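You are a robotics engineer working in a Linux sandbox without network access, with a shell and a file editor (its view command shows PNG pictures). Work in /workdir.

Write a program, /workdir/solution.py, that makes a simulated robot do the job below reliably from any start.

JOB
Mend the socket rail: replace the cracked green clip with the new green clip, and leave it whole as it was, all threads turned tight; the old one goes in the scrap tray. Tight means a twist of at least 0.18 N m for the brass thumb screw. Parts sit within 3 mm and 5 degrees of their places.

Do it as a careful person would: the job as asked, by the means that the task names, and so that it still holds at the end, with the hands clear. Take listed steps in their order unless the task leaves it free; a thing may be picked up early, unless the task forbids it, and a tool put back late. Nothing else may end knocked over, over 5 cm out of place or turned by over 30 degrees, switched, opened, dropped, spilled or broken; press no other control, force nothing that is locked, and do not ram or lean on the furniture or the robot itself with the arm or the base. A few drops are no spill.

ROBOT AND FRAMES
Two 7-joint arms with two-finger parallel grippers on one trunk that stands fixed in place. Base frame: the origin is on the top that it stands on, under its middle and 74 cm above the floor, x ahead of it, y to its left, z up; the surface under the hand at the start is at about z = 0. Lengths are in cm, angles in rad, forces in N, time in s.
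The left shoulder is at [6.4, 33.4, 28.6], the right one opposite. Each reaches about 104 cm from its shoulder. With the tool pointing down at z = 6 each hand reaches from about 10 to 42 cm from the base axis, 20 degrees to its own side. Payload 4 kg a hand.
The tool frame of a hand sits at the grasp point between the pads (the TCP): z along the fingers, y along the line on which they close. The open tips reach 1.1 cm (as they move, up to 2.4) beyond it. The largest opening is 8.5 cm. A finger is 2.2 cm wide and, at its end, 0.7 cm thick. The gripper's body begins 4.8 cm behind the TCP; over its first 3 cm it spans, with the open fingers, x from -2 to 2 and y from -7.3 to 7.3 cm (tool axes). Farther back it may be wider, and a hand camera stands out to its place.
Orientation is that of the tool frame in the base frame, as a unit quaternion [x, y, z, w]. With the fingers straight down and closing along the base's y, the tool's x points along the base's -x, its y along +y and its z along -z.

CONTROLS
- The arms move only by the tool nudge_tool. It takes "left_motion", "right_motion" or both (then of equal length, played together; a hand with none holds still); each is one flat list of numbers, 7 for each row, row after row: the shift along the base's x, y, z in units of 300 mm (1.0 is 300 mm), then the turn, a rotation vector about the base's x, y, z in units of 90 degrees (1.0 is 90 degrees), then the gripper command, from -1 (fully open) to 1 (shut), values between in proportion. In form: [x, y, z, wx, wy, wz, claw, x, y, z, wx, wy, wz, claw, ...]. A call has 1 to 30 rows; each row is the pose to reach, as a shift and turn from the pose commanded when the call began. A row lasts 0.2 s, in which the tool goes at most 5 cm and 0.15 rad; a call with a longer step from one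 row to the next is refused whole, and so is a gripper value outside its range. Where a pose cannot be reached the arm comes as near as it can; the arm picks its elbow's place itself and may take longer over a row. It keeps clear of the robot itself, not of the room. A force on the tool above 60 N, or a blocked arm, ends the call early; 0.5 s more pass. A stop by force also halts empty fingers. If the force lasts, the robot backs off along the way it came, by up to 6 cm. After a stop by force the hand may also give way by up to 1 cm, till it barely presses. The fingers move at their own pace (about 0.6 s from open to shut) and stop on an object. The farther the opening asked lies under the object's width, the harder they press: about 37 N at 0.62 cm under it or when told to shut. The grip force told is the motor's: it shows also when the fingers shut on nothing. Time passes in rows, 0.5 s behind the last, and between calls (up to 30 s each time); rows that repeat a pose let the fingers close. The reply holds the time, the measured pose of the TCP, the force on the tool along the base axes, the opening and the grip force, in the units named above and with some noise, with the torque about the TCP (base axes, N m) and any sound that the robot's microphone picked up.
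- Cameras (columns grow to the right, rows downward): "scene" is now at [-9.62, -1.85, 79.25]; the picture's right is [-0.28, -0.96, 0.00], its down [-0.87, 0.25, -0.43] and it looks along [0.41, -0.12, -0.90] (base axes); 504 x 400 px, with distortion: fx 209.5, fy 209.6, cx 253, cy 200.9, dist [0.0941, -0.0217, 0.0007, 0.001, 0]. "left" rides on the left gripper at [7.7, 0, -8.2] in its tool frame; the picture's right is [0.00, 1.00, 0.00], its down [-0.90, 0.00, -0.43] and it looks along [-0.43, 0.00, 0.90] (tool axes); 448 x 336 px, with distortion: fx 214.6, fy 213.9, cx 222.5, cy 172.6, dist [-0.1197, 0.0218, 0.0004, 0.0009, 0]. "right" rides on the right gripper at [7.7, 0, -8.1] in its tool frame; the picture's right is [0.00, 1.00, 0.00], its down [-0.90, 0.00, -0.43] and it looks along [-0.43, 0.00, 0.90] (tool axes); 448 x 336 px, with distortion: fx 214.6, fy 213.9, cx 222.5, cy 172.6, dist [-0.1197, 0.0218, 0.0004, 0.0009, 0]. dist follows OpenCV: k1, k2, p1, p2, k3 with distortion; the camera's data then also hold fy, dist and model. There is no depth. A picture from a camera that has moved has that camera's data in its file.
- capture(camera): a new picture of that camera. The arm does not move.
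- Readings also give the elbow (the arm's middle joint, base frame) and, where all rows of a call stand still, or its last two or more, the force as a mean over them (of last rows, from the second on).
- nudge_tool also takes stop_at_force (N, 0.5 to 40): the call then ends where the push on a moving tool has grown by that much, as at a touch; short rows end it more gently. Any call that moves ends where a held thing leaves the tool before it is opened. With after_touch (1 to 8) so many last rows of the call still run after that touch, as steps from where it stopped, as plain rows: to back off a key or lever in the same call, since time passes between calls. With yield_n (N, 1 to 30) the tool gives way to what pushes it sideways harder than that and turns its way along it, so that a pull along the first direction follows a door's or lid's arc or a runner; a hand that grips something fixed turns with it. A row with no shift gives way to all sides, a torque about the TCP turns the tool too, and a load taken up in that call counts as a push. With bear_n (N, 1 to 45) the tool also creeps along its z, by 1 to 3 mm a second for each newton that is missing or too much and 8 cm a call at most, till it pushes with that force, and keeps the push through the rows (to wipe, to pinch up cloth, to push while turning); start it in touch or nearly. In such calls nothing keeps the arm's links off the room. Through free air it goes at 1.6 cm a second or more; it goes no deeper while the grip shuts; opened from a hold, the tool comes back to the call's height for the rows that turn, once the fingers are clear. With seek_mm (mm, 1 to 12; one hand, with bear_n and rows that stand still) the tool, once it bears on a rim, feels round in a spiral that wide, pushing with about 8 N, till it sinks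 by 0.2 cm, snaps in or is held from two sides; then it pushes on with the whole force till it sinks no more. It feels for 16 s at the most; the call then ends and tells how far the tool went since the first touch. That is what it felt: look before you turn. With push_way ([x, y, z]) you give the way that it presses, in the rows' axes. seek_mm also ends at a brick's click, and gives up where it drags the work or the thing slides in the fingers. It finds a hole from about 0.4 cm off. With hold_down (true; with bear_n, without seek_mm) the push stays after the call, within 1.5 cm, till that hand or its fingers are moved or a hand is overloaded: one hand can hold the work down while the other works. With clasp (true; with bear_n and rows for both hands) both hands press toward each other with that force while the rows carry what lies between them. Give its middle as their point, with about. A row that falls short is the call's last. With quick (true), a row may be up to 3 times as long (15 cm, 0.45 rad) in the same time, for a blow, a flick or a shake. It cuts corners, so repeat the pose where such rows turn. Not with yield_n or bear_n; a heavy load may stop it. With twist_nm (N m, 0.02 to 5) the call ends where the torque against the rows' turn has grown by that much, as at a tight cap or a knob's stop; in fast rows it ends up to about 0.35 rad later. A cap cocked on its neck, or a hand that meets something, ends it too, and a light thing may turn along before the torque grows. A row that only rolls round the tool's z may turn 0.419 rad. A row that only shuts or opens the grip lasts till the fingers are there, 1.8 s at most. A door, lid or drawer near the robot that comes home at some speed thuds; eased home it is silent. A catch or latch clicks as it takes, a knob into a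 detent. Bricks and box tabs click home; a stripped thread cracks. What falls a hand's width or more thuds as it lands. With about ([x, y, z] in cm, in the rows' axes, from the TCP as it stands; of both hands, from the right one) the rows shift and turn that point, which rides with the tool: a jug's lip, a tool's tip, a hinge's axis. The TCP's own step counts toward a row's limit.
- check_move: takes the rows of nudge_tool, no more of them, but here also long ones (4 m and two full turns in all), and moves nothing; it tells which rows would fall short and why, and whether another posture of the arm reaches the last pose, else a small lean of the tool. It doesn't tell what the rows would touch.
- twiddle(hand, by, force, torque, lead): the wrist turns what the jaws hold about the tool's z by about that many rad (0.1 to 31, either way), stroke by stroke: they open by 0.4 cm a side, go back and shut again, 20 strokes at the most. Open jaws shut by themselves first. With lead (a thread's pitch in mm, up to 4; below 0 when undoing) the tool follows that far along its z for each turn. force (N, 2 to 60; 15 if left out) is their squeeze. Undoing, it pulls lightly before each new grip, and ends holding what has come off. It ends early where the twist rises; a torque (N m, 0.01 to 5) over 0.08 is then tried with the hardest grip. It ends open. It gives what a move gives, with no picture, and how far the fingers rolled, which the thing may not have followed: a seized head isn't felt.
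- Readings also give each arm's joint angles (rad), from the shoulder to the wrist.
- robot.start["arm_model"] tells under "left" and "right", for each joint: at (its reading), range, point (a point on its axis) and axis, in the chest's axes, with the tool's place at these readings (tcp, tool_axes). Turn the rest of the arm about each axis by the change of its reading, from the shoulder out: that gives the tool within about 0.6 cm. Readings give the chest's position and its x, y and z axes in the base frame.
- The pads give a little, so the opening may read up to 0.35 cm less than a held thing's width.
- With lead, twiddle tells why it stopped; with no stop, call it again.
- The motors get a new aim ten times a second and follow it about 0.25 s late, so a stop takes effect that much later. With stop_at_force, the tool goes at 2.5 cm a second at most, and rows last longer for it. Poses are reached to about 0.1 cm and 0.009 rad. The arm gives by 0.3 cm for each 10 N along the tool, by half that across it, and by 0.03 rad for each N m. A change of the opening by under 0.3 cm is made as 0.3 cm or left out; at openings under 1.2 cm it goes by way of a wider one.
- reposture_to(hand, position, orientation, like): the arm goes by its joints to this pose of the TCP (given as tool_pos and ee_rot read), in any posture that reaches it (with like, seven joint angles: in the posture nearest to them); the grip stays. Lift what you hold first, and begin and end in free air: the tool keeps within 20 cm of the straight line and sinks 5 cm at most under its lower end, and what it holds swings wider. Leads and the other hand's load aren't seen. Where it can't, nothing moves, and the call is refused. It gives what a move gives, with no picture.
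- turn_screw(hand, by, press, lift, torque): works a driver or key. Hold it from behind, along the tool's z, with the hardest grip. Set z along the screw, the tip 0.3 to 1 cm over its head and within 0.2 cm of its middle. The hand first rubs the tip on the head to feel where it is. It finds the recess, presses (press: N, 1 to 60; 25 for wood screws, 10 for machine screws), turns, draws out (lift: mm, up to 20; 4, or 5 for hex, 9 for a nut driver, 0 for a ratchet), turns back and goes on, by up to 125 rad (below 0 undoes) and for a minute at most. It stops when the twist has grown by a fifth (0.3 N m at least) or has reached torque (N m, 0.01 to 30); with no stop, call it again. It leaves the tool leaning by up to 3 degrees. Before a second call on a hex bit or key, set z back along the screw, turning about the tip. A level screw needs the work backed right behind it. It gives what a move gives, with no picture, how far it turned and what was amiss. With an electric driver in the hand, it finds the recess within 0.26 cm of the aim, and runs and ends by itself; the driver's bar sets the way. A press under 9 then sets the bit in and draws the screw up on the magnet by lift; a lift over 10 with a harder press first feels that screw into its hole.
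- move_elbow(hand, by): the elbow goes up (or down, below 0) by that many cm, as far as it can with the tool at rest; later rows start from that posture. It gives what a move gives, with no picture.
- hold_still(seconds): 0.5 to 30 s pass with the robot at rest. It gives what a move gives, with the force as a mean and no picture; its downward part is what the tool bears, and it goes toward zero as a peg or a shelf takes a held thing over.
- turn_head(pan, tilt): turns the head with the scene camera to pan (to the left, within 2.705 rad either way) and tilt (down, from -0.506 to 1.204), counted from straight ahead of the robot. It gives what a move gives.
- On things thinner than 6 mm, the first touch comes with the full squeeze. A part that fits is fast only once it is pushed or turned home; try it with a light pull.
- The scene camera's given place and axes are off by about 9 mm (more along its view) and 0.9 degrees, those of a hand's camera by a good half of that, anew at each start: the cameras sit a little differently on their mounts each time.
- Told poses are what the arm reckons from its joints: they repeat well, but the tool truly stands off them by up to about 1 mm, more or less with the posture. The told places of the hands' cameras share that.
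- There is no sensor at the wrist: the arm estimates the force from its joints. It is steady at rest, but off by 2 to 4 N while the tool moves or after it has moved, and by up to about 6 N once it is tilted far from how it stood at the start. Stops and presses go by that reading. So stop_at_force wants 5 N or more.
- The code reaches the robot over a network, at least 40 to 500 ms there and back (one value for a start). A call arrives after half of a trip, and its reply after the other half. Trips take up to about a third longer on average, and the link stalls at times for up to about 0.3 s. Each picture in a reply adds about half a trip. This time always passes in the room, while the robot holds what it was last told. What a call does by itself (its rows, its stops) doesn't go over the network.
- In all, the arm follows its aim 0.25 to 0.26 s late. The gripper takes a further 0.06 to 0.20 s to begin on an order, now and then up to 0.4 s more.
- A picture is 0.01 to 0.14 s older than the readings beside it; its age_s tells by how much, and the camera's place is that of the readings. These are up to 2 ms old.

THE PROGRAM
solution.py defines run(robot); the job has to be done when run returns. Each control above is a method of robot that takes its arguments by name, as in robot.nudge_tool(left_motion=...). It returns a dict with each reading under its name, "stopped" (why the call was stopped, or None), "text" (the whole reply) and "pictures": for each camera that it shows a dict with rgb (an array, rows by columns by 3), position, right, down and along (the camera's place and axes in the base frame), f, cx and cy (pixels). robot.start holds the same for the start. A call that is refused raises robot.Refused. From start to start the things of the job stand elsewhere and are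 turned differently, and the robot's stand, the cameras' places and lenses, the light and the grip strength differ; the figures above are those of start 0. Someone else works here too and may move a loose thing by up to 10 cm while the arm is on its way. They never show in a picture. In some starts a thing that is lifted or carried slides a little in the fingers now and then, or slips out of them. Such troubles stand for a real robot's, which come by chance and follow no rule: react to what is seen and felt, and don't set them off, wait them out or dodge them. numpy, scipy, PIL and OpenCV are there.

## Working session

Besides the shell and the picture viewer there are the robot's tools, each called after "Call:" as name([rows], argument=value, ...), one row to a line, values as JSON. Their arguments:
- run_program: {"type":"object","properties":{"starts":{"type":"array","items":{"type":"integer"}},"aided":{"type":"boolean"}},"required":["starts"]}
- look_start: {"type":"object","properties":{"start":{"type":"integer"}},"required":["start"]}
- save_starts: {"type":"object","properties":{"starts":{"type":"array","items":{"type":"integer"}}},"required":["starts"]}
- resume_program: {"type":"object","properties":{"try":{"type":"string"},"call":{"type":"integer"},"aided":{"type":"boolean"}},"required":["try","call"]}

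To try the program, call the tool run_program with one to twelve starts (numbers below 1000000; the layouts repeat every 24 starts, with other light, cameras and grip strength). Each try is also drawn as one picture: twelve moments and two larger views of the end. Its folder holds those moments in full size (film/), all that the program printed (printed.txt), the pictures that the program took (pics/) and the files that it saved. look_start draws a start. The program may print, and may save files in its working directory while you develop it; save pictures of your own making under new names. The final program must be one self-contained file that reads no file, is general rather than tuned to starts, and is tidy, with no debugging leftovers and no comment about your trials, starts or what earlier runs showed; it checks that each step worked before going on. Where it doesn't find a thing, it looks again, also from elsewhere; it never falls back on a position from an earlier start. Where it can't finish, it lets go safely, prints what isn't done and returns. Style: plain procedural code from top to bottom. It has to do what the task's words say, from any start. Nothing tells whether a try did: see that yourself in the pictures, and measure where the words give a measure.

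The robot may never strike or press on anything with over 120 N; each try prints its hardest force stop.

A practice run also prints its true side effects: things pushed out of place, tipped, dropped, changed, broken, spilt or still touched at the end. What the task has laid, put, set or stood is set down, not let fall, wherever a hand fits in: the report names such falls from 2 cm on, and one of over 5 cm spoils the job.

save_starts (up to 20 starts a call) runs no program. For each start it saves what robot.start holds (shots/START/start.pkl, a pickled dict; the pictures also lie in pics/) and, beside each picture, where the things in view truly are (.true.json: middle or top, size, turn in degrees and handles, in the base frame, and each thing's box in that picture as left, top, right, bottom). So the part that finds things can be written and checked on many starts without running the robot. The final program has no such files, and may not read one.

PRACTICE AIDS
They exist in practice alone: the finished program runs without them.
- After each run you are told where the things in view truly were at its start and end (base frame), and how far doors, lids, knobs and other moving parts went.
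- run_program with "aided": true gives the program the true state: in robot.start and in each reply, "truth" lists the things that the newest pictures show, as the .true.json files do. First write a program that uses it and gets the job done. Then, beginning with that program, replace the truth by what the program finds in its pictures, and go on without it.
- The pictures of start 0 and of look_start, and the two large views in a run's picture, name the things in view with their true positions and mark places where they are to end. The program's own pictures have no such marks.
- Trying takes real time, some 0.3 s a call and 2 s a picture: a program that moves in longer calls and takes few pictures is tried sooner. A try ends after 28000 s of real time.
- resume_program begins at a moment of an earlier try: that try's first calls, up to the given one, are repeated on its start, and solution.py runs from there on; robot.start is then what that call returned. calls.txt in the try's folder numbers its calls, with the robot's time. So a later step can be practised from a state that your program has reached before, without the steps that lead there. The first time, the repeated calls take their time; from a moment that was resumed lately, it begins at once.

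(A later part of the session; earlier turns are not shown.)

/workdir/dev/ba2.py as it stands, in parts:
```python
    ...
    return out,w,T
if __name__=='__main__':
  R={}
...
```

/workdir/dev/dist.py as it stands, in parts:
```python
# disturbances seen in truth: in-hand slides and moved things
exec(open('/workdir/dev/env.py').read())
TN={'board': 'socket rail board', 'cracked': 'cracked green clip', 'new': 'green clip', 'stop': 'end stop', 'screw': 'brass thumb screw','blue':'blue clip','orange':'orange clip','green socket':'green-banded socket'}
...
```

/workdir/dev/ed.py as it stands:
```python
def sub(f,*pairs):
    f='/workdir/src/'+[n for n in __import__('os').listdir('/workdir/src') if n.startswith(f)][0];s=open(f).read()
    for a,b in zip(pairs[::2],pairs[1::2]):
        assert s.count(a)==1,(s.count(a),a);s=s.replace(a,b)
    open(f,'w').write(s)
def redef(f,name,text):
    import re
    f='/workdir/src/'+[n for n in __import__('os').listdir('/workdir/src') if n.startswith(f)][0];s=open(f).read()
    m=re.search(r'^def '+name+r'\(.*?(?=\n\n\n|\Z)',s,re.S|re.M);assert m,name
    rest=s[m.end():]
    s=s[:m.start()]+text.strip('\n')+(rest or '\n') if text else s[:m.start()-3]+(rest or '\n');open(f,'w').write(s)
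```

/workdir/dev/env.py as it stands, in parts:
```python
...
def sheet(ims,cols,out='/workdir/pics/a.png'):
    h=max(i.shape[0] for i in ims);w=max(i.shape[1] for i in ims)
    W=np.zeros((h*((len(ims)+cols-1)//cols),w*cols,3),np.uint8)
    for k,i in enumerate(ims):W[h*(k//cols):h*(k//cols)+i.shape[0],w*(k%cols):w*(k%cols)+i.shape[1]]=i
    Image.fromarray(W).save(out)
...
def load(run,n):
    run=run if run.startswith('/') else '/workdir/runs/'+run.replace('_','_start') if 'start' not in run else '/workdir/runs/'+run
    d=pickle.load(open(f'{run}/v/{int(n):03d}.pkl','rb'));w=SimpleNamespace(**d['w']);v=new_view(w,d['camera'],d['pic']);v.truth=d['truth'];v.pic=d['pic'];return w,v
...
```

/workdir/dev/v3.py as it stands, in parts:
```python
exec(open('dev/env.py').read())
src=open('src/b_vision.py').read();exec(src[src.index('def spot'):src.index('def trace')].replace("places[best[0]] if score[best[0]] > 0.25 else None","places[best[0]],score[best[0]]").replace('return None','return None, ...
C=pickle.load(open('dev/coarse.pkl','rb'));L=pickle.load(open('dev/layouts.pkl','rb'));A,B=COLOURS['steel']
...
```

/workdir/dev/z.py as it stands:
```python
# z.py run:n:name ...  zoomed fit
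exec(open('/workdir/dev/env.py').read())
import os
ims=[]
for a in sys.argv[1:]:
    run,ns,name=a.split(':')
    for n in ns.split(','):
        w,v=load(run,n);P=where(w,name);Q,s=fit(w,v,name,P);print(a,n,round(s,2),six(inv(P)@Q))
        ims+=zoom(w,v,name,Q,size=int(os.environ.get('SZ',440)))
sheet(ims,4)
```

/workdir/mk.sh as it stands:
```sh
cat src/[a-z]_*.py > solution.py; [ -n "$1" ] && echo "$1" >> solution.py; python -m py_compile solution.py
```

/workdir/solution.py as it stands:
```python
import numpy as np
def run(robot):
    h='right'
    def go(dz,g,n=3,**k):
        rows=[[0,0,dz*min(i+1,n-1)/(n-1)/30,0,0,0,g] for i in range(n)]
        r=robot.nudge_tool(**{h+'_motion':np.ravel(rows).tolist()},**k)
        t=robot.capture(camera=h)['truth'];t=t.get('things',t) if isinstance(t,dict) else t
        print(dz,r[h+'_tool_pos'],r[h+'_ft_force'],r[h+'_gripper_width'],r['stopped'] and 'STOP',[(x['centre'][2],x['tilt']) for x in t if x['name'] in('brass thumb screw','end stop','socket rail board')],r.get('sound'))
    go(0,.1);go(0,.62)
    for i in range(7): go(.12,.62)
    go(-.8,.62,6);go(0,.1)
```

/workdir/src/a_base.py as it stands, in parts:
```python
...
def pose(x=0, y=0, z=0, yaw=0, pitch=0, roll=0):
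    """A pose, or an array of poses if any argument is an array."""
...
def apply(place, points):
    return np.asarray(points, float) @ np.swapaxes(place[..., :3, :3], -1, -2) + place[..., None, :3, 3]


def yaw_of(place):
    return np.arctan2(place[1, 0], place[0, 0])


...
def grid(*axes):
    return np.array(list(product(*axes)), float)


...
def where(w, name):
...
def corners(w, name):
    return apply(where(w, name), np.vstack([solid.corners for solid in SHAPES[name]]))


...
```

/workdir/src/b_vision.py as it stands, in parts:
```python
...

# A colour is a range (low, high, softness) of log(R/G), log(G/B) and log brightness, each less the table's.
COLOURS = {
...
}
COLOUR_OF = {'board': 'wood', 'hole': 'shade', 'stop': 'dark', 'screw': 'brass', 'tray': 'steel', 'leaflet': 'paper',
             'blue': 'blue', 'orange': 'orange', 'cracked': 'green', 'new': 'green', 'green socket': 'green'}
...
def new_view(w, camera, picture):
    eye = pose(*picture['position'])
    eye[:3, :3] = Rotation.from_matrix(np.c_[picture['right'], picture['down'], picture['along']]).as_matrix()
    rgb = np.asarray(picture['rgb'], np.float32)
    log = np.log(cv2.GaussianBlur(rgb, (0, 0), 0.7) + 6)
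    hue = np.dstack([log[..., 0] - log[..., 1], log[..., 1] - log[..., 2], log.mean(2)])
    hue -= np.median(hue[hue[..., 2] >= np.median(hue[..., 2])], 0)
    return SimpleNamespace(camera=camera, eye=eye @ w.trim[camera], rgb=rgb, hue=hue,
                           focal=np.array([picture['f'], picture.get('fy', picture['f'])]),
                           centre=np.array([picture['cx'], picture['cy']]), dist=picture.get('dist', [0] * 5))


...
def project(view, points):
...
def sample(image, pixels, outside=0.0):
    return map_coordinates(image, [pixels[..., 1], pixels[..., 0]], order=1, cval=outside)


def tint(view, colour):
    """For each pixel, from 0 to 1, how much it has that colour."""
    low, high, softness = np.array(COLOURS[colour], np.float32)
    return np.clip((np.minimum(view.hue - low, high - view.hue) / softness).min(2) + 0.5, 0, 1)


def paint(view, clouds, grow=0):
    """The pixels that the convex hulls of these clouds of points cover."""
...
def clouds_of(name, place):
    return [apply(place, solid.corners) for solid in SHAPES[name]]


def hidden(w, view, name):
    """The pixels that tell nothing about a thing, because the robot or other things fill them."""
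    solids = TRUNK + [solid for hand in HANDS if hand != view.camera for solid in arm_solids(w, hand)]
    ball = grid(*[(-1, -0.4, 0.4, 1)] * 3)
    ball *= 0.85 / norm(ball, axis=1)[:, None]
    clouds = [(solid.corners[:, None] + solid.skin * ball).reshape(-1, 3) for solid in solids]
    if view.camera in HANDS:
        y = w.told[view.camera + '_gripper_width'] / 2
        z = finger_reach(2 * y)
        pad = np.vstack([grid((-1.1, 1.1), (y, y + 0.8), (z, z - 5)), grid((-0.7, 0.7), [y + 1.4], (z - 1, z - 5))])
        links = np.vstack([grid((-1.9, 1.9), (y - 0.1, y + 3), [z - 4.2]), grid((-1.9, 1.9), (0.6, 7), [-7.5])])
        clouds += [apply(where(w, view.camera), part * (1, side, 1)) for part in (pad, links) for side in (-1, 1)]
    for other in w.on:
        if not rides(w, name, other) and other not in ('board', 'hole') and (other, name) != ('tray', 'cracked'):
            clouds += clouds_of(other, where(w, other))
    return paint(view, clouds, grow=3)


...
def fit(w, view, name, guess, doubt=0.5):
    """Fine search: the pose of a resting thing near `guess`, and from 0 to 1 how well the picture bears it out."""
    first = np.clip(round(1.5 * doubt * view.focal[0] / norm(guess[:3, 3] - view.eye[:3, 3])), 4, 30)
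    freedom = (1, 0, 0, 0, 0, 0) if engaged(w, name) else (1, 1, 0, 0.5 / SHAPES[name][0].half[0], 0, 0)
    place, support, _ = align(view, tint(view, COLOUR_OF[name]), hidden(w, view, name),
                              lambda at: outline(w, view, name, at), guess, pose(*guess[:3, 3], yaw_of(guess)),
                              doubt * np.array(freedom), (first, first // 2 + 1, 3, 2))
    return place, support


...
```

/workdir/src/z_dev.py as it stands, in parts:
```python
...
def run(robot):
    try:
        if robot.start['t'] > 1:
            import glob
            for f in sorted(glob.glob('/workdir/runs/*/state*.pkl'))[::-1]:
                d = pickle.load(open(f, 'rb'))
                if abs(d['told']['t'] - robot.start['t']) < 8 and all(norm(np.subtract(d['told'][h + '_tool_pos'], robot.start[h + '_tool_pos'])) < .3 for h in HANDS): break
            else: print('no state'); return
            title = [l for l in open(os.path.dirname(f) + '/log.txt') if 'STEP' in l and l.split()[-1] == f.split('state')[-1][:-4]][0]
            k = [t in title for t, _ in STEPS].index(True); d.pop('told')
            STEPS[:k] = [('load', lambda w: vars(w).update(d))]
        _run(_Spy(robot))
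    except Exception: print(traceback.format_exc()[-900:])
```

Call:
resume_program(try="016_start9", call=33, aided=true)

```text
start 9: the program ran to its end; ended at 288 s after 22 calls; force stops 0; side effects: none; picture: runs/017_start9/film.png
truly, at the start (base frame, cm): socket rail board middle [43.7, 34.0, 1.9], turned -129.0 degrees; red clip middle [53.9, 46.5, 3.6], turned -129.0 degrees; red-banded socket middle [53.9, 46.5, 5.6], turned -129.0 degrees; white clip middle [51.5, 43.5, 3.6], turned -129.0 degrees; white-banded socket middle [51.5, 43.5, 5.6], turned -129.0 degrees; yellow clip middle [49.1, 40.6, 3.6], turned -129.0 degrees; yellow-banded socket middle [49.1, 40.6, 5.6], turned -129.0 degrees; green clip middle [35.7, 48.2, 1.4], turned -137.0 degrees; green-banded socket middle [46.7, 37.6, 5.6], turned -129.0 degrees; orange clip middle [44.3, 34.7, 3.6], turned -129.0 degrees; orange-banded socket middle [44.3, 34.7, 5.6], turned -129.0 degrees; blue clip middle [41.8, 31.7, 3.6], turned -129.0 degrees; blue-banded socket middle [41.8, 31.7, 5.6], turned -129.0 degrees; end stop middle [39.0, 28.3, 3.0], turned -129.0 degrees; brass thumb screw middle [38.3, 27.4, 3.8], turned -129.0 degrees; cracked green clip middle [46.7, 37.6, 3.6], turned -129.0 degrees
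truly, at the end (base frame, cm): socket rail board middle [43.8, 33.9, 1.9], turned -129.0 degrees; red clip middle [53.9, 46.4, 3.6], turned -129.0 degrees; red-banded socket middle [53.9, 46.4, 5.6], turned -129.0 degrees; white clip middle [51.5, 43.5, 3.6], turned -129.0 degrees; white-banded socket middle [51.5, 43.5, 5.6], turned -129.0 degrees; yellow clip middle [49.1, 40.5, 3.6], turned -129.0 degrees; yellow-banded socket middle [49.1, 40.5, 5.6], turned -129.0 degrees; green clip middle [35.7, 48.2, 1.4], turned -137.0 degrees; green-banded socket middle [46.7, 37.6, 5.6], turned -129.0 degrees; orange clip middle [44.3, 34.6, 3.6], turned -129.0 degrees; orange-banded socket middle [44.3, 34.6, 5.6], turned -129.0 degrees; blue clip middle [41.9, 31.6, 3.6], turned -129.0 degrees; blue-banded socket middle [41.9, 31.6, 5.6], turned -129.0 degrees; end stop middle [39.2, 28.1, 3.0], turned -128.0 degrees; brass thumb screw middle [38.4, 27.3, 4.3], turned 25.0 degrees; cracked green clip middle [46.7, 37.6, 3.6], turned -129.0 degrees
0 [38.43, 27.38, 7.01] [0.5, 1.1, -0.3] 3.87 None [(1.9, 0), (3.0, 0), (4.3, 0)] None
0 [38.43, 27.38, 7.02] [0.8, 1.2, 0.1] 2.65 None [(1.9, 0), (3.0, 0), (4.3, 0)] None
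0.12 [38.43, 27.38, 7.02] [1.0, 1.9, -2.6] 2.65 None [(1.9, 0), (3.0, 0), (4.3, 0)] None
0.12 [38.42, 27.36, 7.23] [0.3, 1.1, -1.8] 2.65 None [(1.9, 0), (3.0, 0), (4.5, 0)] None
0.12 [38.41, 27.36, 7.37] [0.5, 1.2, -1.9] 2.65 None [(1.9, 0), (3.0, 0), (4.7, 0)] None
0.12 [38.42, 27.37, 7.47] [1.1, 1.8, -2.0] 2.65 None [(1.9, 0), (3.0, 0), (4.7, 0)] None
0.12 [38.42, 27.37, 7.59] [-0.1, 1.1, -1.9] 2.65 None [(1.9, 0), (3.0, 0), (4.9, 0)] None
0.12 [38.4, 27.35, 7.72] [-0.3, 0.7, -1.5] 2.65 None [(1.9, 0), (3.0, 0), (5.0, 0)] None
0.12 [38.4, 27.3, 7.87] [0.6, 0.0, 0.4] 2.65 None [(1.9, 0), (3.0, 0), (5.1, 0)] None
-0.8 [38.43, 27.38, 7.0] [-0.1, 0.5, -0.3] 2.65 None [(1.9, 0), (3.0, 0), (4.3, 0)] None
0 [38.43, 27.38, 7.0] [-0.6, 0.0, 0.5] 3.87 None [(1.9, 0), (3.0, 0), (4.3, 0)] None
```

Call:
resume_program(try="016_start9", call=32, aided=true)

```text
start 9: the program ran to its end; ended at 219 s after 22 calls; force stops 0; side effects: none; picture: runs/018_start9/film.png
truly, at the start (base frame, cm): socket rail board middle [43.7, 34.0, 1.9], turned -129.0 degrees; red clip middle [53.9, 46.5, 3.6], turned -129.0 degrees; red-banded socket middle [53.9, 46.5, 5.6], turned -129.0 degrees; white clip middle [51.5, 43.5, 3.6], turned -129.0 degrees; white-banded socket middle [51.5, 43.5, 5.6], turned -129.0 degrees; yellow clip middle [49.1, 40.6, 3.6], turned -129.0 degrees; yellow-banded socket middle [49.1, 40.6, 5.6], turned -129.0 degrees; green clip middle [35.7, 48.2, 1.4], turned -137.0 degrees; green-banded socket middle [46.7, 37.6, 5.6], turned -129.0 degrees; orange clip middle [44.3, 34.7, 3.6], turned -129.0 degrees; orange-banded socket middle [44.3, 34.7, 5.6], turned -129.0 degrees; blue clip middle [41.8, 31.7, 3.6], turned -129.0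 degrees; blue-banded socket middle [41.8, 31.7, 5.6], turned -129.0 degrees; end stop middle [39.0, 28.3, 3.0], turned -129.0 degrees; brass thumb screw middle [38.3, 27.4, 3.8], turned -129.0 degrees; cracked green clip middle [46.7, 37.6, 3.6], turned -129.0 degrees
truly, at the end (base frame, cm): socket rail board middle [43.8, 33.9, 1.9], turned -129.0 degrees; red clip middle [53.9, 46.4, 3.6], turned -129.0 degrees; red-banded socket middle [53.9, 46.4, 5.6], turned -129.0 degrees; white clip middle [51.5, 43.5, 3.6], turned -129.0 degrees; white-banded socket middle [51.5, 43.4, 5.6], turned -129.0 degrees; yellow clip middle [49.1, 40.5, 3.6], turned -129.0 degrees; yellow-banded socket middle [49.1, 40.5, 5.6], turned -129.0 degrees; green clip middle [35.7, 48.2, 1.4], turned -137.0 degrees; green-banded socket middle [46.7, 37.5, 5.6], turned -129.0 degrees; orange clip middle [44.3, 34.6, 3.6], turned -129.0 degrees; orange-banded socket middle [44.3, 34.6, 5.6], turned -129.0 degrees; blue clip middle [41.9, 31.6, 3.6], turned -129.0 degrees; blue-banded socket middle [41.9, 31.6, 5.6], turned -129.0 degrees; end stop middle [39.1, 28.2, 3.0], turned -129.0 degrees; brass thumb screw middle [38.4, 27.3, 4.2], turned -78.0 degrees; cracked green clip middle [46.7, 37.5, 3.6], turned -129.0 degrees
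0 [38.37, 27.39, 6.91] [1.2, 0.2, 0.4] 3.87 None [(1.9, 0), (3.0, 0), (4.2, 0)] None
0 [38.37, 27.4, 6.92] [1.1, 0.7, 1.1] 2.65 None [(1.9, 0), (3.0, 0), (4.2, 0)] None
0.12 [38.37, 27.4, 6.92] [1.6, 1.4, -1.6] 2.65 None [(1.9, 0), (3.0, 0), (4.2, 0)] None
0.12 [38.37, 27.4, 6.92] [2.0, 2.0, -4.5] 2.65 None [(1.9, 0), (3.0, 0), (4.2, 0)] None
0.12 [38.35, 27.33, 7.02] [2.4, 0.8, -6.7] 2.65 None [(1.9, 0), (3.1, 0), (4.3, 0)] None
0.12 [38.38, 27.33, 7.11] [0.8, 0.3, -7.4] 2.65 None [(2.0, 0), (3.2, 0), (4.4, 0)] None
0.12 [38.32, 27.25, 7.19] [-0.2, -1.4, -7.6] 2.65 None [(2.1, 1), (3.3, 1), (4.5, 1)] None
0.12 [38.34, 27.25, 7.37] [0.2, 0.0, -7.2] 2.65 None [(2.2, 1), (3.4, 1), (4.6, 1)] None
0.12 [38.29, 27.25, 7.4] [0.3, 1.0, -8.6] 2.65 None [(2.2, 1), (3.5, 1), (4.7, 1)] None
-0.8 [38.37, 27.36, 6.91] [-1.7, -1.4, -2.5] 2.65 None [(1.9, 0), (3.0, 0), (4.2, 0)] None
0 [38.4, 27.38, 6.99] [-0.1, 1.0, 1.8] 3.87 None [(1.9, 0), (3.0, 0), (4.2, 0)] None
```

```bash
cd /workdir && bash mk.sh && cat > dev/vs.py <<'E'
# re-fit every logged close look; error against truth (less the run/hand's mean board-free bias is not removed)
exec(open('/workdir/dev/env.py').read())
import re,os
TN={'board': 'socket rail board', 'cracked': 'cracked green clip', 'new': 'green clip', 'stop': 'end stop', 'screw': 'brass thumb screw','blue':'blue clip','orange':'orange clip'}
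def cases(runs,names):
    for run in [r for a in runs for r in sorted(glob.glob('/workdir/runs/'+(a.replace('_','_start') if '_' in a else a+'_*')))]:
        for m in re.finditer(r'see v(\d+) [lr] (\w+) (ok|MISS)',open(run+'/log.txt').read()):
            if m[2] in names: yield run,int(m[1]),m[2]
if __name__=='__main__':
    names=sys.argv[1].split(',');R={k:[] for k in names}
    for run,n,name in cases(sys.argv[2:],names):
        w,v=load(run,n);t=v.truth.get(TN.get(name))
        if name not in w.on: continue
        P=where(w,name)
        if name=='tray': t=dict(centre=P[:3,3],yaw=np.degrees(yaw_of(P)),tilt=0)
        if not t or t['tilt']>3 or norm(P[:2,3]-t['centre'][:2])>.8 or norm(P[:2,3]-where(w,v.camera)[:2,3])>(24 if name=='board' else 12): continue
        Q,s=fit(w,v,name,P);e=Q[:2,:2].T@(Q[:2,3]-t['centre'][:2]);dy=(np.degrees(yaw_of(Q))-t['yaw']+90)%180-90
        R[name].append((norm(e),*e,0 if name=='screw' else dy,s,run[14:].replace('start','')+':'+str(n)))
    for k,r in R.items():
        a=np.array([x[:5] for x in r]);print(k,len(r),'err50/90/max',np.percentile(a[:,0],[50,90,100]).round(2),'yaw90/max',np.percentile(abs(a[:,3]),[90,100]).round(1),'sup min/10/50',np.percentile(a[:,4],[0,10,50]).round(2))
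        print('   worst',*['%s(%.2f,%.2f,%.0f|%.2f)'%(x[5],*x[1:5]) for x in sorted(r,key=lambda x:-x[0]-abs(x[3])/25)[:4]],' low',*['%s(%.2f)'%(x[5],x[4]) for x in sorted(r,key=lambda x:x[4])[:3]])
E
python - <<'E'
exec(open('dev/ed.py').read())
sub('b_',"""        clouds += [apply(where(w, view.camera), part * (1, side, 1)) for part in (pad, links) for side in (-1, 1)]
""","""        palm = grid((-2.8, 2.8), (0, 4), (-5.2, -7.5))
        clouds += [apply(where(w, view.camera), part * (1, side, 1)) for part in (pad, links, palm) for side in (-1, 1)]
""")
E
python dev/vs.py board,stop,screw,new,cracked,blue,orange,tray 016 015 014
```

```text
board 234 err50/90/max [0.14 0.25 0.54] yaw90/max [0.5 1.3] sup min/10/50 [0.71 0.95 1.  ]
   worst 016_8:41(0.53,0.12,-0|1.00) 016_13:24(-0.23,0.35,0|1.00) 016_2:5(-0.07,0.40,0|0.88) 016_1:52(-0.09,0.30,-1|0.89)  low 016_1:32(0.71) 016_8:5(0.74) 016_8:83(0.74)
stop 44 err50/90/max [0.09 0.22 0.64] yaw90/max [0.6 1.1] sup min/10/50 [0.47 0.5  0.89]
   worst 016_12:17(0.64,0.04,0|0.91) 016_20:11(0.54,-0.01,0|0.88) 016_2:14(-0.53,0.07,0|0.72) 016_15:65(0.21,-0.09,-0|0.64)  low 016_8:14(0.47) 016_8:20(0.48) 016_8:15(0.49)
screw 23 err50/90/max [0.12 0.2  0.27] yaw90/max [0. 0.] sup min/10/50 [0.5  0.9  0.98]
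   worst 016_15:66(0.27,0.05,0|1.00) 015_0:40(0.24,0.06,0|1.00) 014_0:1(0.19,0.08,0|1.00) 016_15:10(0.16,-0.11,0|0.85)  low 016_12:11(0.50) 016_15:10(0.85) 016_12:15(0.90)
new 73 err50/90/max [0.14 0.23 0.31] yaw90/max [ 0.7 83.5] sup min/10/50 [0.65 0.9  0.98]
   worst 016_9:8(-0.02,-0.03,-83|0.65) 016_1:24(0.24,-0.19,-1|0.99) 016_1:31(0.26,0.01,1|0.93) 016_15:9(0.25,-0.10,1|1.00)  low 016_9:8(0.65) 016_8:46(0.86) 016_13:45(0.86)
cracked 31 err50/90/max [0.13 0.21 0.23] yaw90/max [0.8 2.4] sup min/10/50 [0.57 0.75 0.81]
   worst 016_1:23(0.17,0.14,-2|0.78) 015_0:10(0.20,0.10,-0|0.85) 016_15:33(0.21,0.02,1|0.80) 016_8:47(0.23,-0.01,0|0.80)  low 016_15:21(0.57) 016_13:33(0.74) 015_0:1(0.75)
blue 29 err50/90/max [0.14 0.21 0.27] yaw90/max [0.8 1.6] sup min/10/50 [0.36 0.47 0.92]
   worst 016_1:15(-0.07,0.26,-0|0.38) 016_15:52(0.15,-0.21,0|0.90) 016_12:21(0.06,0.19,-1|0.86) 015_0:30(0.21,0.05,0|0.98)  low 016_8:29(0.36) 016_1:15(0.38) 016_15:54(0.45)
orange 24 err50/90/max [0.13 0.18 0.33] yaw90/max [0.8 2.2] sup min/10/50 [0.1  0.42 0.91]
   worst 016_15:51(0.33,-0.05,-0|0.47) 015_0:22(-0.14,0.08,2|1.00) 016_15:49(0.21,-0.02,-0|0.40) 016_1:20(0.00,0.18,-1|0.69)  low 016_15:48(0.10) 016_1:18(0.26) 016_15:49(0.40)
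tray 24 err50/90/max [0.25 1.2  1.46] yaw90/max [2.1 7.2] sup min/10/50 [0.52 0.69 0.8 ]
   worst 016_1:6(-1.29,0.23,-7|0.93) 016_20:6(1.39,-0.44,0|0.84) 016_12:8(-1.18,0.29,2|0.88) 016_2:6(-1.15,-0.03,-2|0.92)  low 016_13:36(0.52) 015_0:9(0.65) 016_1:36(0.69)
```

```bash
cd /workdir && SZ=290 python - <<'E'
import sys
sys.argv=['z','016_12:17:stop','016_20:11:stop','016_2:14:stop','016_8:14,20:stop','016_8:29:blue','016_1:15:blue','016_15:54:blue','016_15:48,49:orange','016_1:18:orange','016_13:36:tray']
exec(open('dev/z.py').read().replace('sheet(ims,4)','sheet(ims,6)'))
E
```

```text
016_12:17:stop 17 0.91 [ 0.63 -0.13  0.    0.    0.   -0.23]
016_20:11:stop 11 0.88 [ 0.41 -0.06  0.    0.    0.   -0.71]
016_2:14:stop 14 0.72 [-0.45  0.04  0.    0.    0.    0.29]
016_8:14,20:stop 14 0.47 [-0.02 -0.01  0.    0.    0.   -0.34]
016_8:14,20:stop 20 0.48 [ 0.06 -0.01  0.    0.    0.   -0.58]
016_8:29:blue 29 0.36 [ 0.  0.  0.  0.  0. -0.]
016_1:15:blue 15 0.38 [0. 0. 0. 0. 0. 0.]
016_15:54:blue 54 0.45 [0. 0. 0. 0. 0. 0.]
016_15:48,49:orange 48 0.1 [ 0.  0.  0.  0.  0. -0.]
016_15:48,49:orange 49 0.4 [ 0.  0.  0.  0.  0. -0.]
016_1:18:orange 18 0.26 [-0.  0.  0.  0.  0. -0.]
016_13:36:tray 36 0.52 [-0.31  0.12  0.    0.    0.    1.18]
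```

View /workdir/pics/a.png

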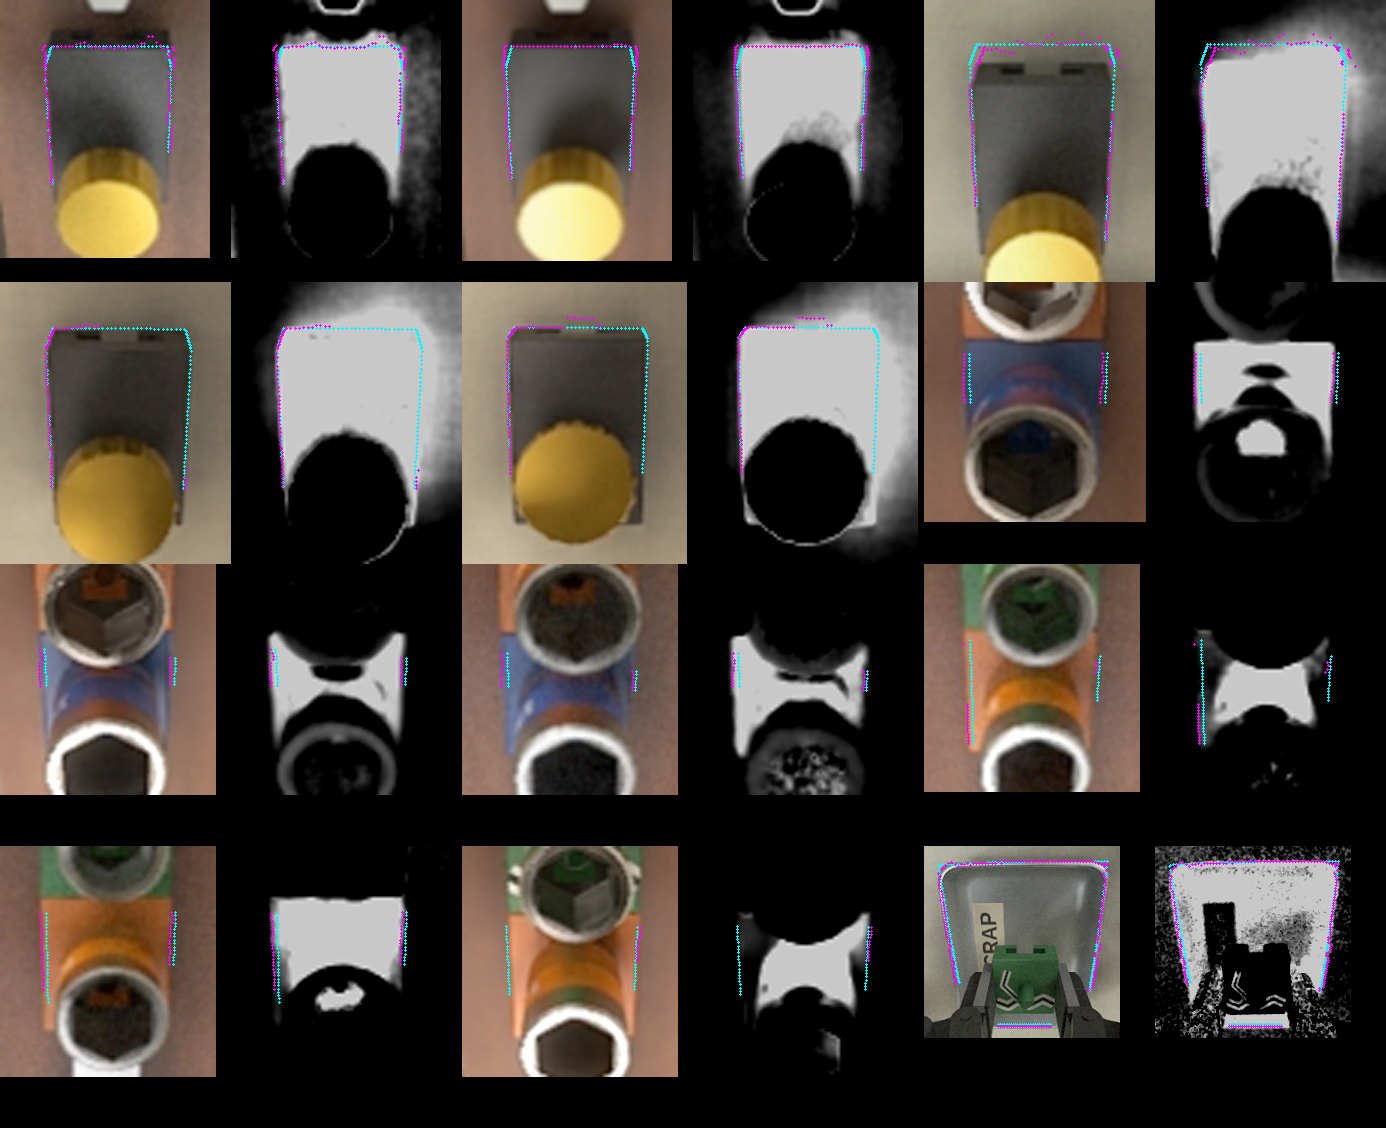

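```bash
cd /workdir && cat > dev/col.py <<'E'
__name__='x';exec(open('/workdir/dev/vs.py').read())
import matplotlib;matplotlib.use('Agg');import matplotlib.pyplot as plt
name=sys.argv[1];D={'in':[],'wood':[],'table':[]};rng=np.random.default_rng(0)
for run,n,_ in cases(sys.argv[2:],[name]):
    w,v=load(run,n);t=v.truth.get(TN[name]);P=where(w,name)
    if not t or norm(P[:2,3]-t['centre'][:2])>.8 or norm(P[:2,3]-where(w,v.camera)[:2,3])>12: continue
    P=pose(*t['centre'][:2],P[2,3],np.radians(t['yaw']));c=clouds_of(name,P)[:1];ok=cv2.dilate(hidden(w,v,name),np.ones((7,7)))==0
    ins=cv2.erode(paint(v,c),np.ones((7,7)))>0;out=(paint(v,c,9)-paint(v,c,4))>0
    for k,m in(('in',ins),('wood' if P[2,3]>1 else 'table',out)):
        h=v.hue[m&ok]
        if len(h): D[k].append(h[rng.integers(len(h),size=120)])
D={k:np.vstack(x) for k,x in D.items() if x}
f,a=plt.subplots(1,3,figsize=(15,5))
for k,c in(('wood','r'),('table','y'),('in','k')):
    if k in D:
        for ax,(i,j) in zip(a,((0,2),(1,2),(0,1))): ax.plot(D[k][:,i],D[k][:,j],c+'.',ms=1.5);ax.grid(True);ax.set_xlabel('RG GB L'.split()[i]);ax.set_ylabel('RG GB L'.split()[j])
plt.tight_layout();plt.savefig('/workdir/pics/a.png',dpi=80)
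E
python dev/col.py stop 016 015 014 011 010 2>&1 | tail -3; cp pics/a.png pics/b.png; python dev/col.py orange 016 015 014 011 010 2>&1 | tail -3; python -c "
from PIL import Image;import numpy as np
Image.fromarray(np.vstack([np.array(Image.open('/workdir/pics/%s.png'%k).convert('RGB')) for k in 'ba'])).save('/workdir/pics/a.png')"
```

```text
    import matplotlib;matplotlib.use('Agg');import matplotlib.pyplot as plt
    ^^^^^^^^^^^^^^^^^
ModuleNotFoundError: No module named 'matplotlib'
    import matplotlib;matplotlib.use('Agg');import matplotlib.pyplot as plt
    ^^^^^^^^^^^^^^^^^
ModuleNotFoundError: No module named 'matplotlib'
```

View /workdir/pics/a.png

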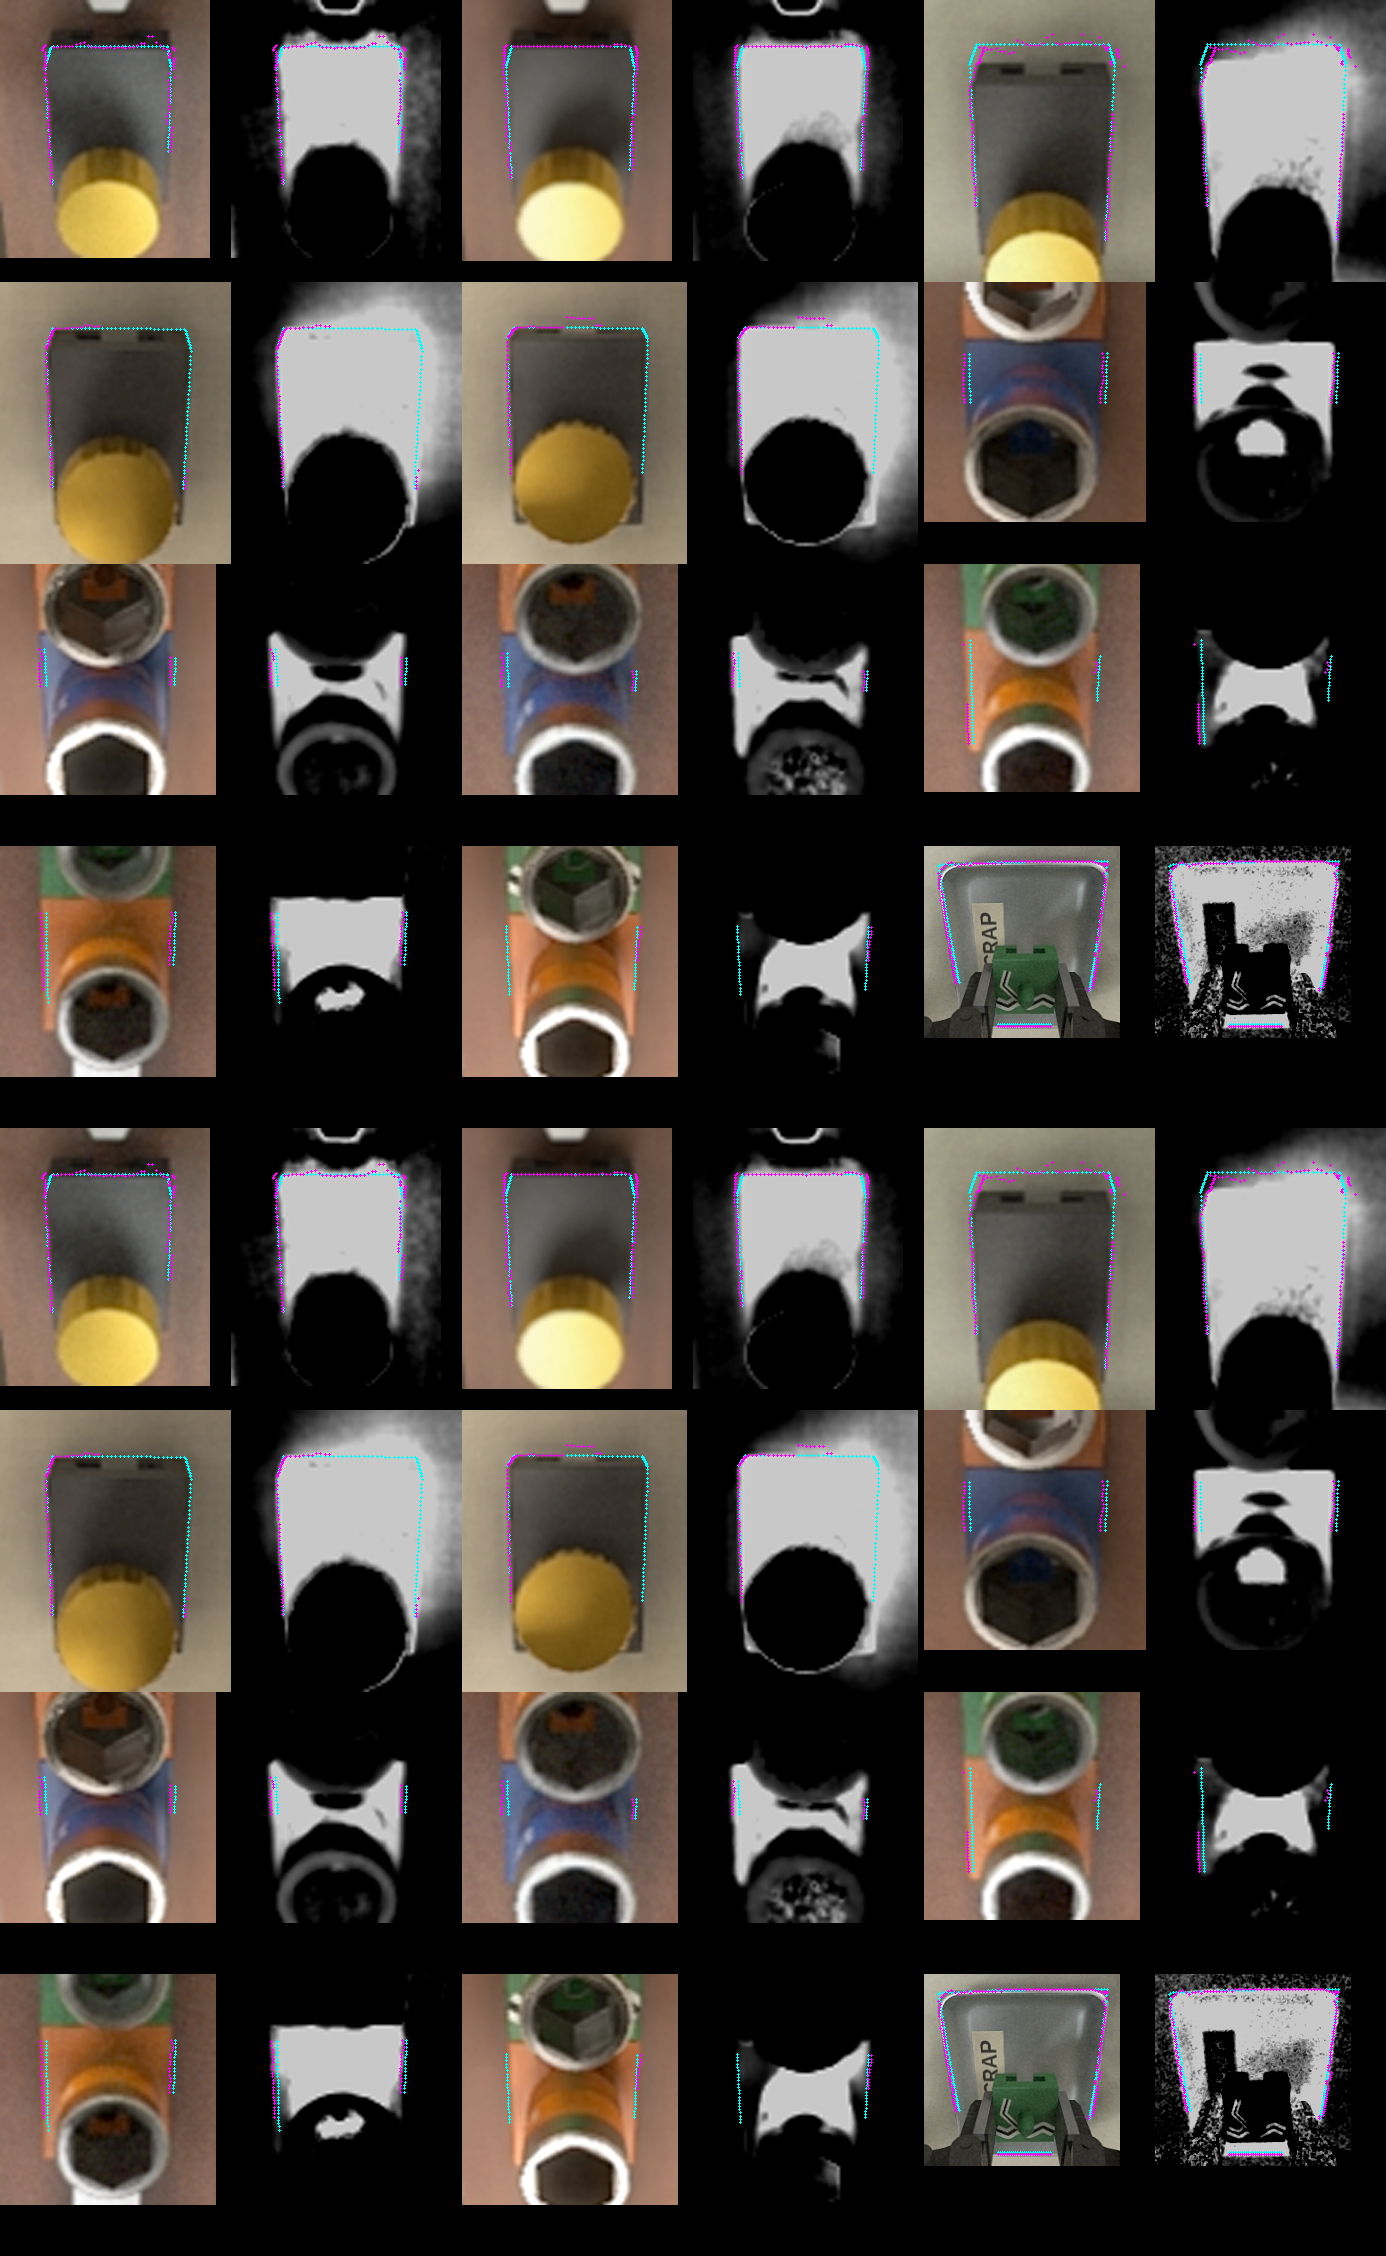

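```bash
cd /workdir && python - <<'E'
s=open('dev/col.py').read()
s=s.replace("import matplotlib;matplotlib.use('Agg');import matplotlib.pyplot as plt\n","")
s=s[:s.index('f,a=plt')]+'''
ims=[];rg=[(-.5,1.2),(-.6,1.1),(-2.8,.6)]
for i,j in((0,2),(1,2),(0,1)):
    im=np.full((340,340,3),255,np.uint8);X=lambda x:((x-rg[i][0])/np.ptp(rg[i])*339).clip(0,339).astype(int);Y=lambda y:339-((y-rg[j][0])/np.ptp(rg[j])*339).clip(0,339).astype(int)
    for g in np.arange(-3,2,.5):
        im[:,X(g)]=210;im[Y(g)]=210;cv2.putText(im,str(g),(int(X(g)),335),0,.35,(0,0,255));cv2.putText(im,str(g),(2,int(Y(g))),0,.35,(0,0,255))
    for k,c in(('wood',(255,60,60)),('table',(0,190,0)),('in',(0,0,0))):
        if k in D: im[Y(D[k][:,j]),X(D[k][:,i])]=c
    ims.append(im)
sheet(ims,3)
'''
open('dev/col.py','w').write(s)
E
python dev/col.py stop 016 015 014 011 010 && cp pics/a.png pics/b.png && python dev/col.py orange 016 015 014 011 010 && python -c "
from PIL import Image;import numpy as np
Image.fromarray(np.vstack([np.array(Image.open('/workdir/pics/%s.png'%k).convert('RGB')) for k in 'ba'])).save('/workdir/pics/a.png');print('ok')"
```

```text
ok
```

View /workdir/pics/a.png

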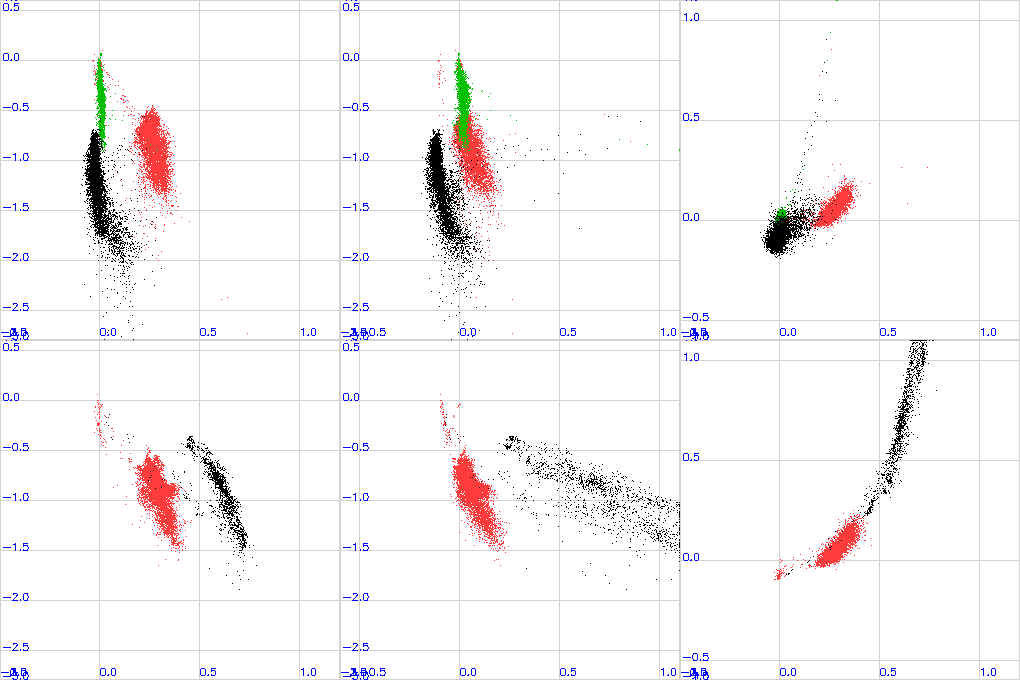

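```bash
cd /workdir && python - <<'E'
exec(open('dev/ed.py').read())
s=open('src/b_vision.py').read()
a=s.index('# A colour is a range');b=s.index('COLOUR_OF =')
s=s[:a]+'''# A hue has four channels, each a mix of the logs of R, G and B, less the table's.
# A colour is a range (low, high, softness) in some of them.
RED, YELLOW, LIGHT, WARM = range(4)
CHANNELS = np.array([(1, -1, 0), (0, 1, -1), (1 / 3, 1 / 3, 1 / 3), (1.1, 0.1, -0.9)], np.float32)
COLOURS = {
    'wood': {RED: (0.12, 1, 0.16), YELLOW: (-0.25, 0.34, 0.2), LIGHT: (-3, 0.4, 0.3)},
    'green': {RED: (-2, -0.18, 0.2), YELLOW: (-0.2, 1.5, 0.2), LIGHT: (-3, 1, 0.3)},
    'blue': {RED: (-2, 0.1, 0.2), YELLOW: (-2.5, -0.2, 0.3), LIGHT: (-3, 1, 0.3)},
    'orange': {RED: (0.25, 2, 0.2), WARM: (0.42, 4, 0.4)},
    'brass': {RED: (-0.2, 0.62, 0.2), YELLOW: (0.4, 3.5, 0.3), LIGHT: (-3, 1, 0.3)},
    'grey': {RED: (-0.2, 0.4, 0.2), WARM: (-1.2, -0.27, 0.25)},
    'black': {RED: (-0.6, 0.4, 0.3), YELLOW: (-0.6, 0.4, 0.3), LIGHT: (-5, -0.85, 0.7)},
    'shade': {LIGHT: (-5, -1.6, 1)},
    'paper': {RED: (-0.1, 0.1, 0.1), YELLOW: (-0.2, -0.02, 0.09), LIGHT: (-0.7, 1.5, 0.3)},
    'steel': {RED: (-0.16, -0.015, 0.05), YELLOW: (-0.28, 0.02, 0.1), LIGHT: (-1.6, 1.5, 0.3)},
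}
'''+s[b:]
open('src/b_vision.py','w').write(s)
sub('b_',"'stop': 'dark'","'stop': 'grey'",
'''    log = np.log(cv2.GaussianBlur(rgb, (0, 0), 0.7) + 6)
    hue = np.dstack([log[..., 0] - log[..., 1], log[..., 1] - log[..., 2], log.mean(2)])
    hue -= np.median(hue[hue[..., 2] >= np.median(hue[..., 2])], 0)
''','''    hue = np.log(cv2.GaussianBlur(rgb, (0, 0), 0.7) + 6) @ CHANNELS.T
    hue -= np.median(hue[hue[..., LIGHT] >= np.median(hue[..., LIGHT])], 0)
''','''    low, high, softness = np.array(COLOURS[colour], np.float32)
    return np.clip((np.minimum(view.hue - low, high - view.hue) / softness).min(2) + 0.5, 0, 1)
''','''    inside = [np.minimum(view.hue[..., channel] - low, high - view.hue[..., channel]) / softness
              for channel, (low, high, softness) in COLOURS[colour].items()]
    return np.clip(np.min(inside, 0) + 0.5, 0, 1)
''',"(1, 0, 0, 0, 0, 0) if engaged","(1, 0.3, 0, 0, 0, 0) if engaged",
"""        clouds += [apply(where(w, view.camera), part * (1, side, 1)) for part in (pad, links, palm) for side in (-1, 1)]
""","""        clouds += [apply(where(w, view.camera), part * (1, side, 1))
                   for part in (pad, links, palm) for side in (-1, 1)]
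""")
E
python dev/vs.py stop,screw,blue,orange 016 015 014 011 010; cat > dev/hole.py <<'E'
__name__='x';exec(open('/workdir/dev/vs.py').read())
R=[]
for run,n,_ in cases(sys.argv[1:],['board']):
    w,v=load(run,n);t=v.truth.get(TN['board'])
    if not t or not see(w,v,'board'): continue
    P=where(w,'hole');Q,s=fit(w,v,'hole',P);B=where(w,'board');e=(B[:2,:2].T@(B[:2,3]-t['centre'][:2]))[0]
    vis=1-sample(hidden(w,v,'hole'),project(v,corners(w,'hole')),1).mean();d=(inv(P)@Q)[:2,3]
    R.append((s,vis,e,e+d[0],d[1],norm(v.eye[:3,3]-P[:3,3])))
    if s>.7 and abs(e+d[0])>.3: print(run[14:],n,np.round(R[-1],2))
R=np.array(R);V=R[R[:,1]>.95];print(len(R),len(V),'sup of visible',np.percentile(V[:,0],[0,10,50]).round(2));G=R[R[:,0]>.7]
print(len(G),'along err before/after/lat',*[np.percentile(abs(G[:,k]),[50,90,100]).round(2) for k in(2,3,4)])
E
python dev/hole.py 016 015
```

```text
stop 91 err50/90/max [0.11 0.27 0.71] yaw90/max [0.6 1.1] sup min/10/50 [0.47 0.81 0.95]
   worst 010_15:19(-0.71,-0.06,-0|0.98) 010_15:10(0.37,-0.17,-0|0.89) 010_15:16(0.33,-0.18,-0|0.96) 010_15:11(0.36,0.01,-0|0.82)  low 010_8:11(0.47) 010_12:13(0.54) 010_13:12(0.60)
screw 73 err50/90/max [0.13 0.24 0.42] yaw90/max [0. 0.] sup min/10/50 [0.12 0.83 0.94]
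   worst 010_15:10(0.34,-0.25,0|0.93) 010_15:16(0.37,-0.18,0|0.65) 016_15:66(0.27,0.05,0|1.00) 010_15:11(0.26,-0.00,0|1.00)  low 010_12:13(0.12) 010_8:13(0.45) 016_12:11(0.50)
blue 80 err50/90/max [0.15 0.3  0.58] yaw90/max [0.6 1.6] sup min/10/50 [0.25 0.75 1.  ]
   worst 010_15:17(0.53,0.22,-0|0.97) 010_15:12(0.43,0.07,-0|1.00) 010_12:16(0.42,0.13,0|1.00) 010_15:11(0.39,0.02,-0|0.85)  low 010_12:22(0.25) 010_8:17(0.25) 010_8:18(0.30)
orange 72 err50/90/max [0.15 0.36 0.63] yaw90/max [0.6 2.1] sup min/10/50 [0.   0.65 1.  ]
   worst 010_15:17(0.56,0.29,-0|0.83) 010_15:12(0.45,0.17,-0|0.65) 010_12:16(0.44,0.18,0|1.00) 010_15:15(0.39,0.18,-0|0.40)  low 010_12:22(0.00) 010_15:14(0.00) 010_8:12(0.00)
218 91 sup of visible [0.   0.88 1.  ]
93 along err before/after/lat [0.07 0.18 0.34] [0.05 0.14 0.2 ] [0.01 0.04 0.05]
```

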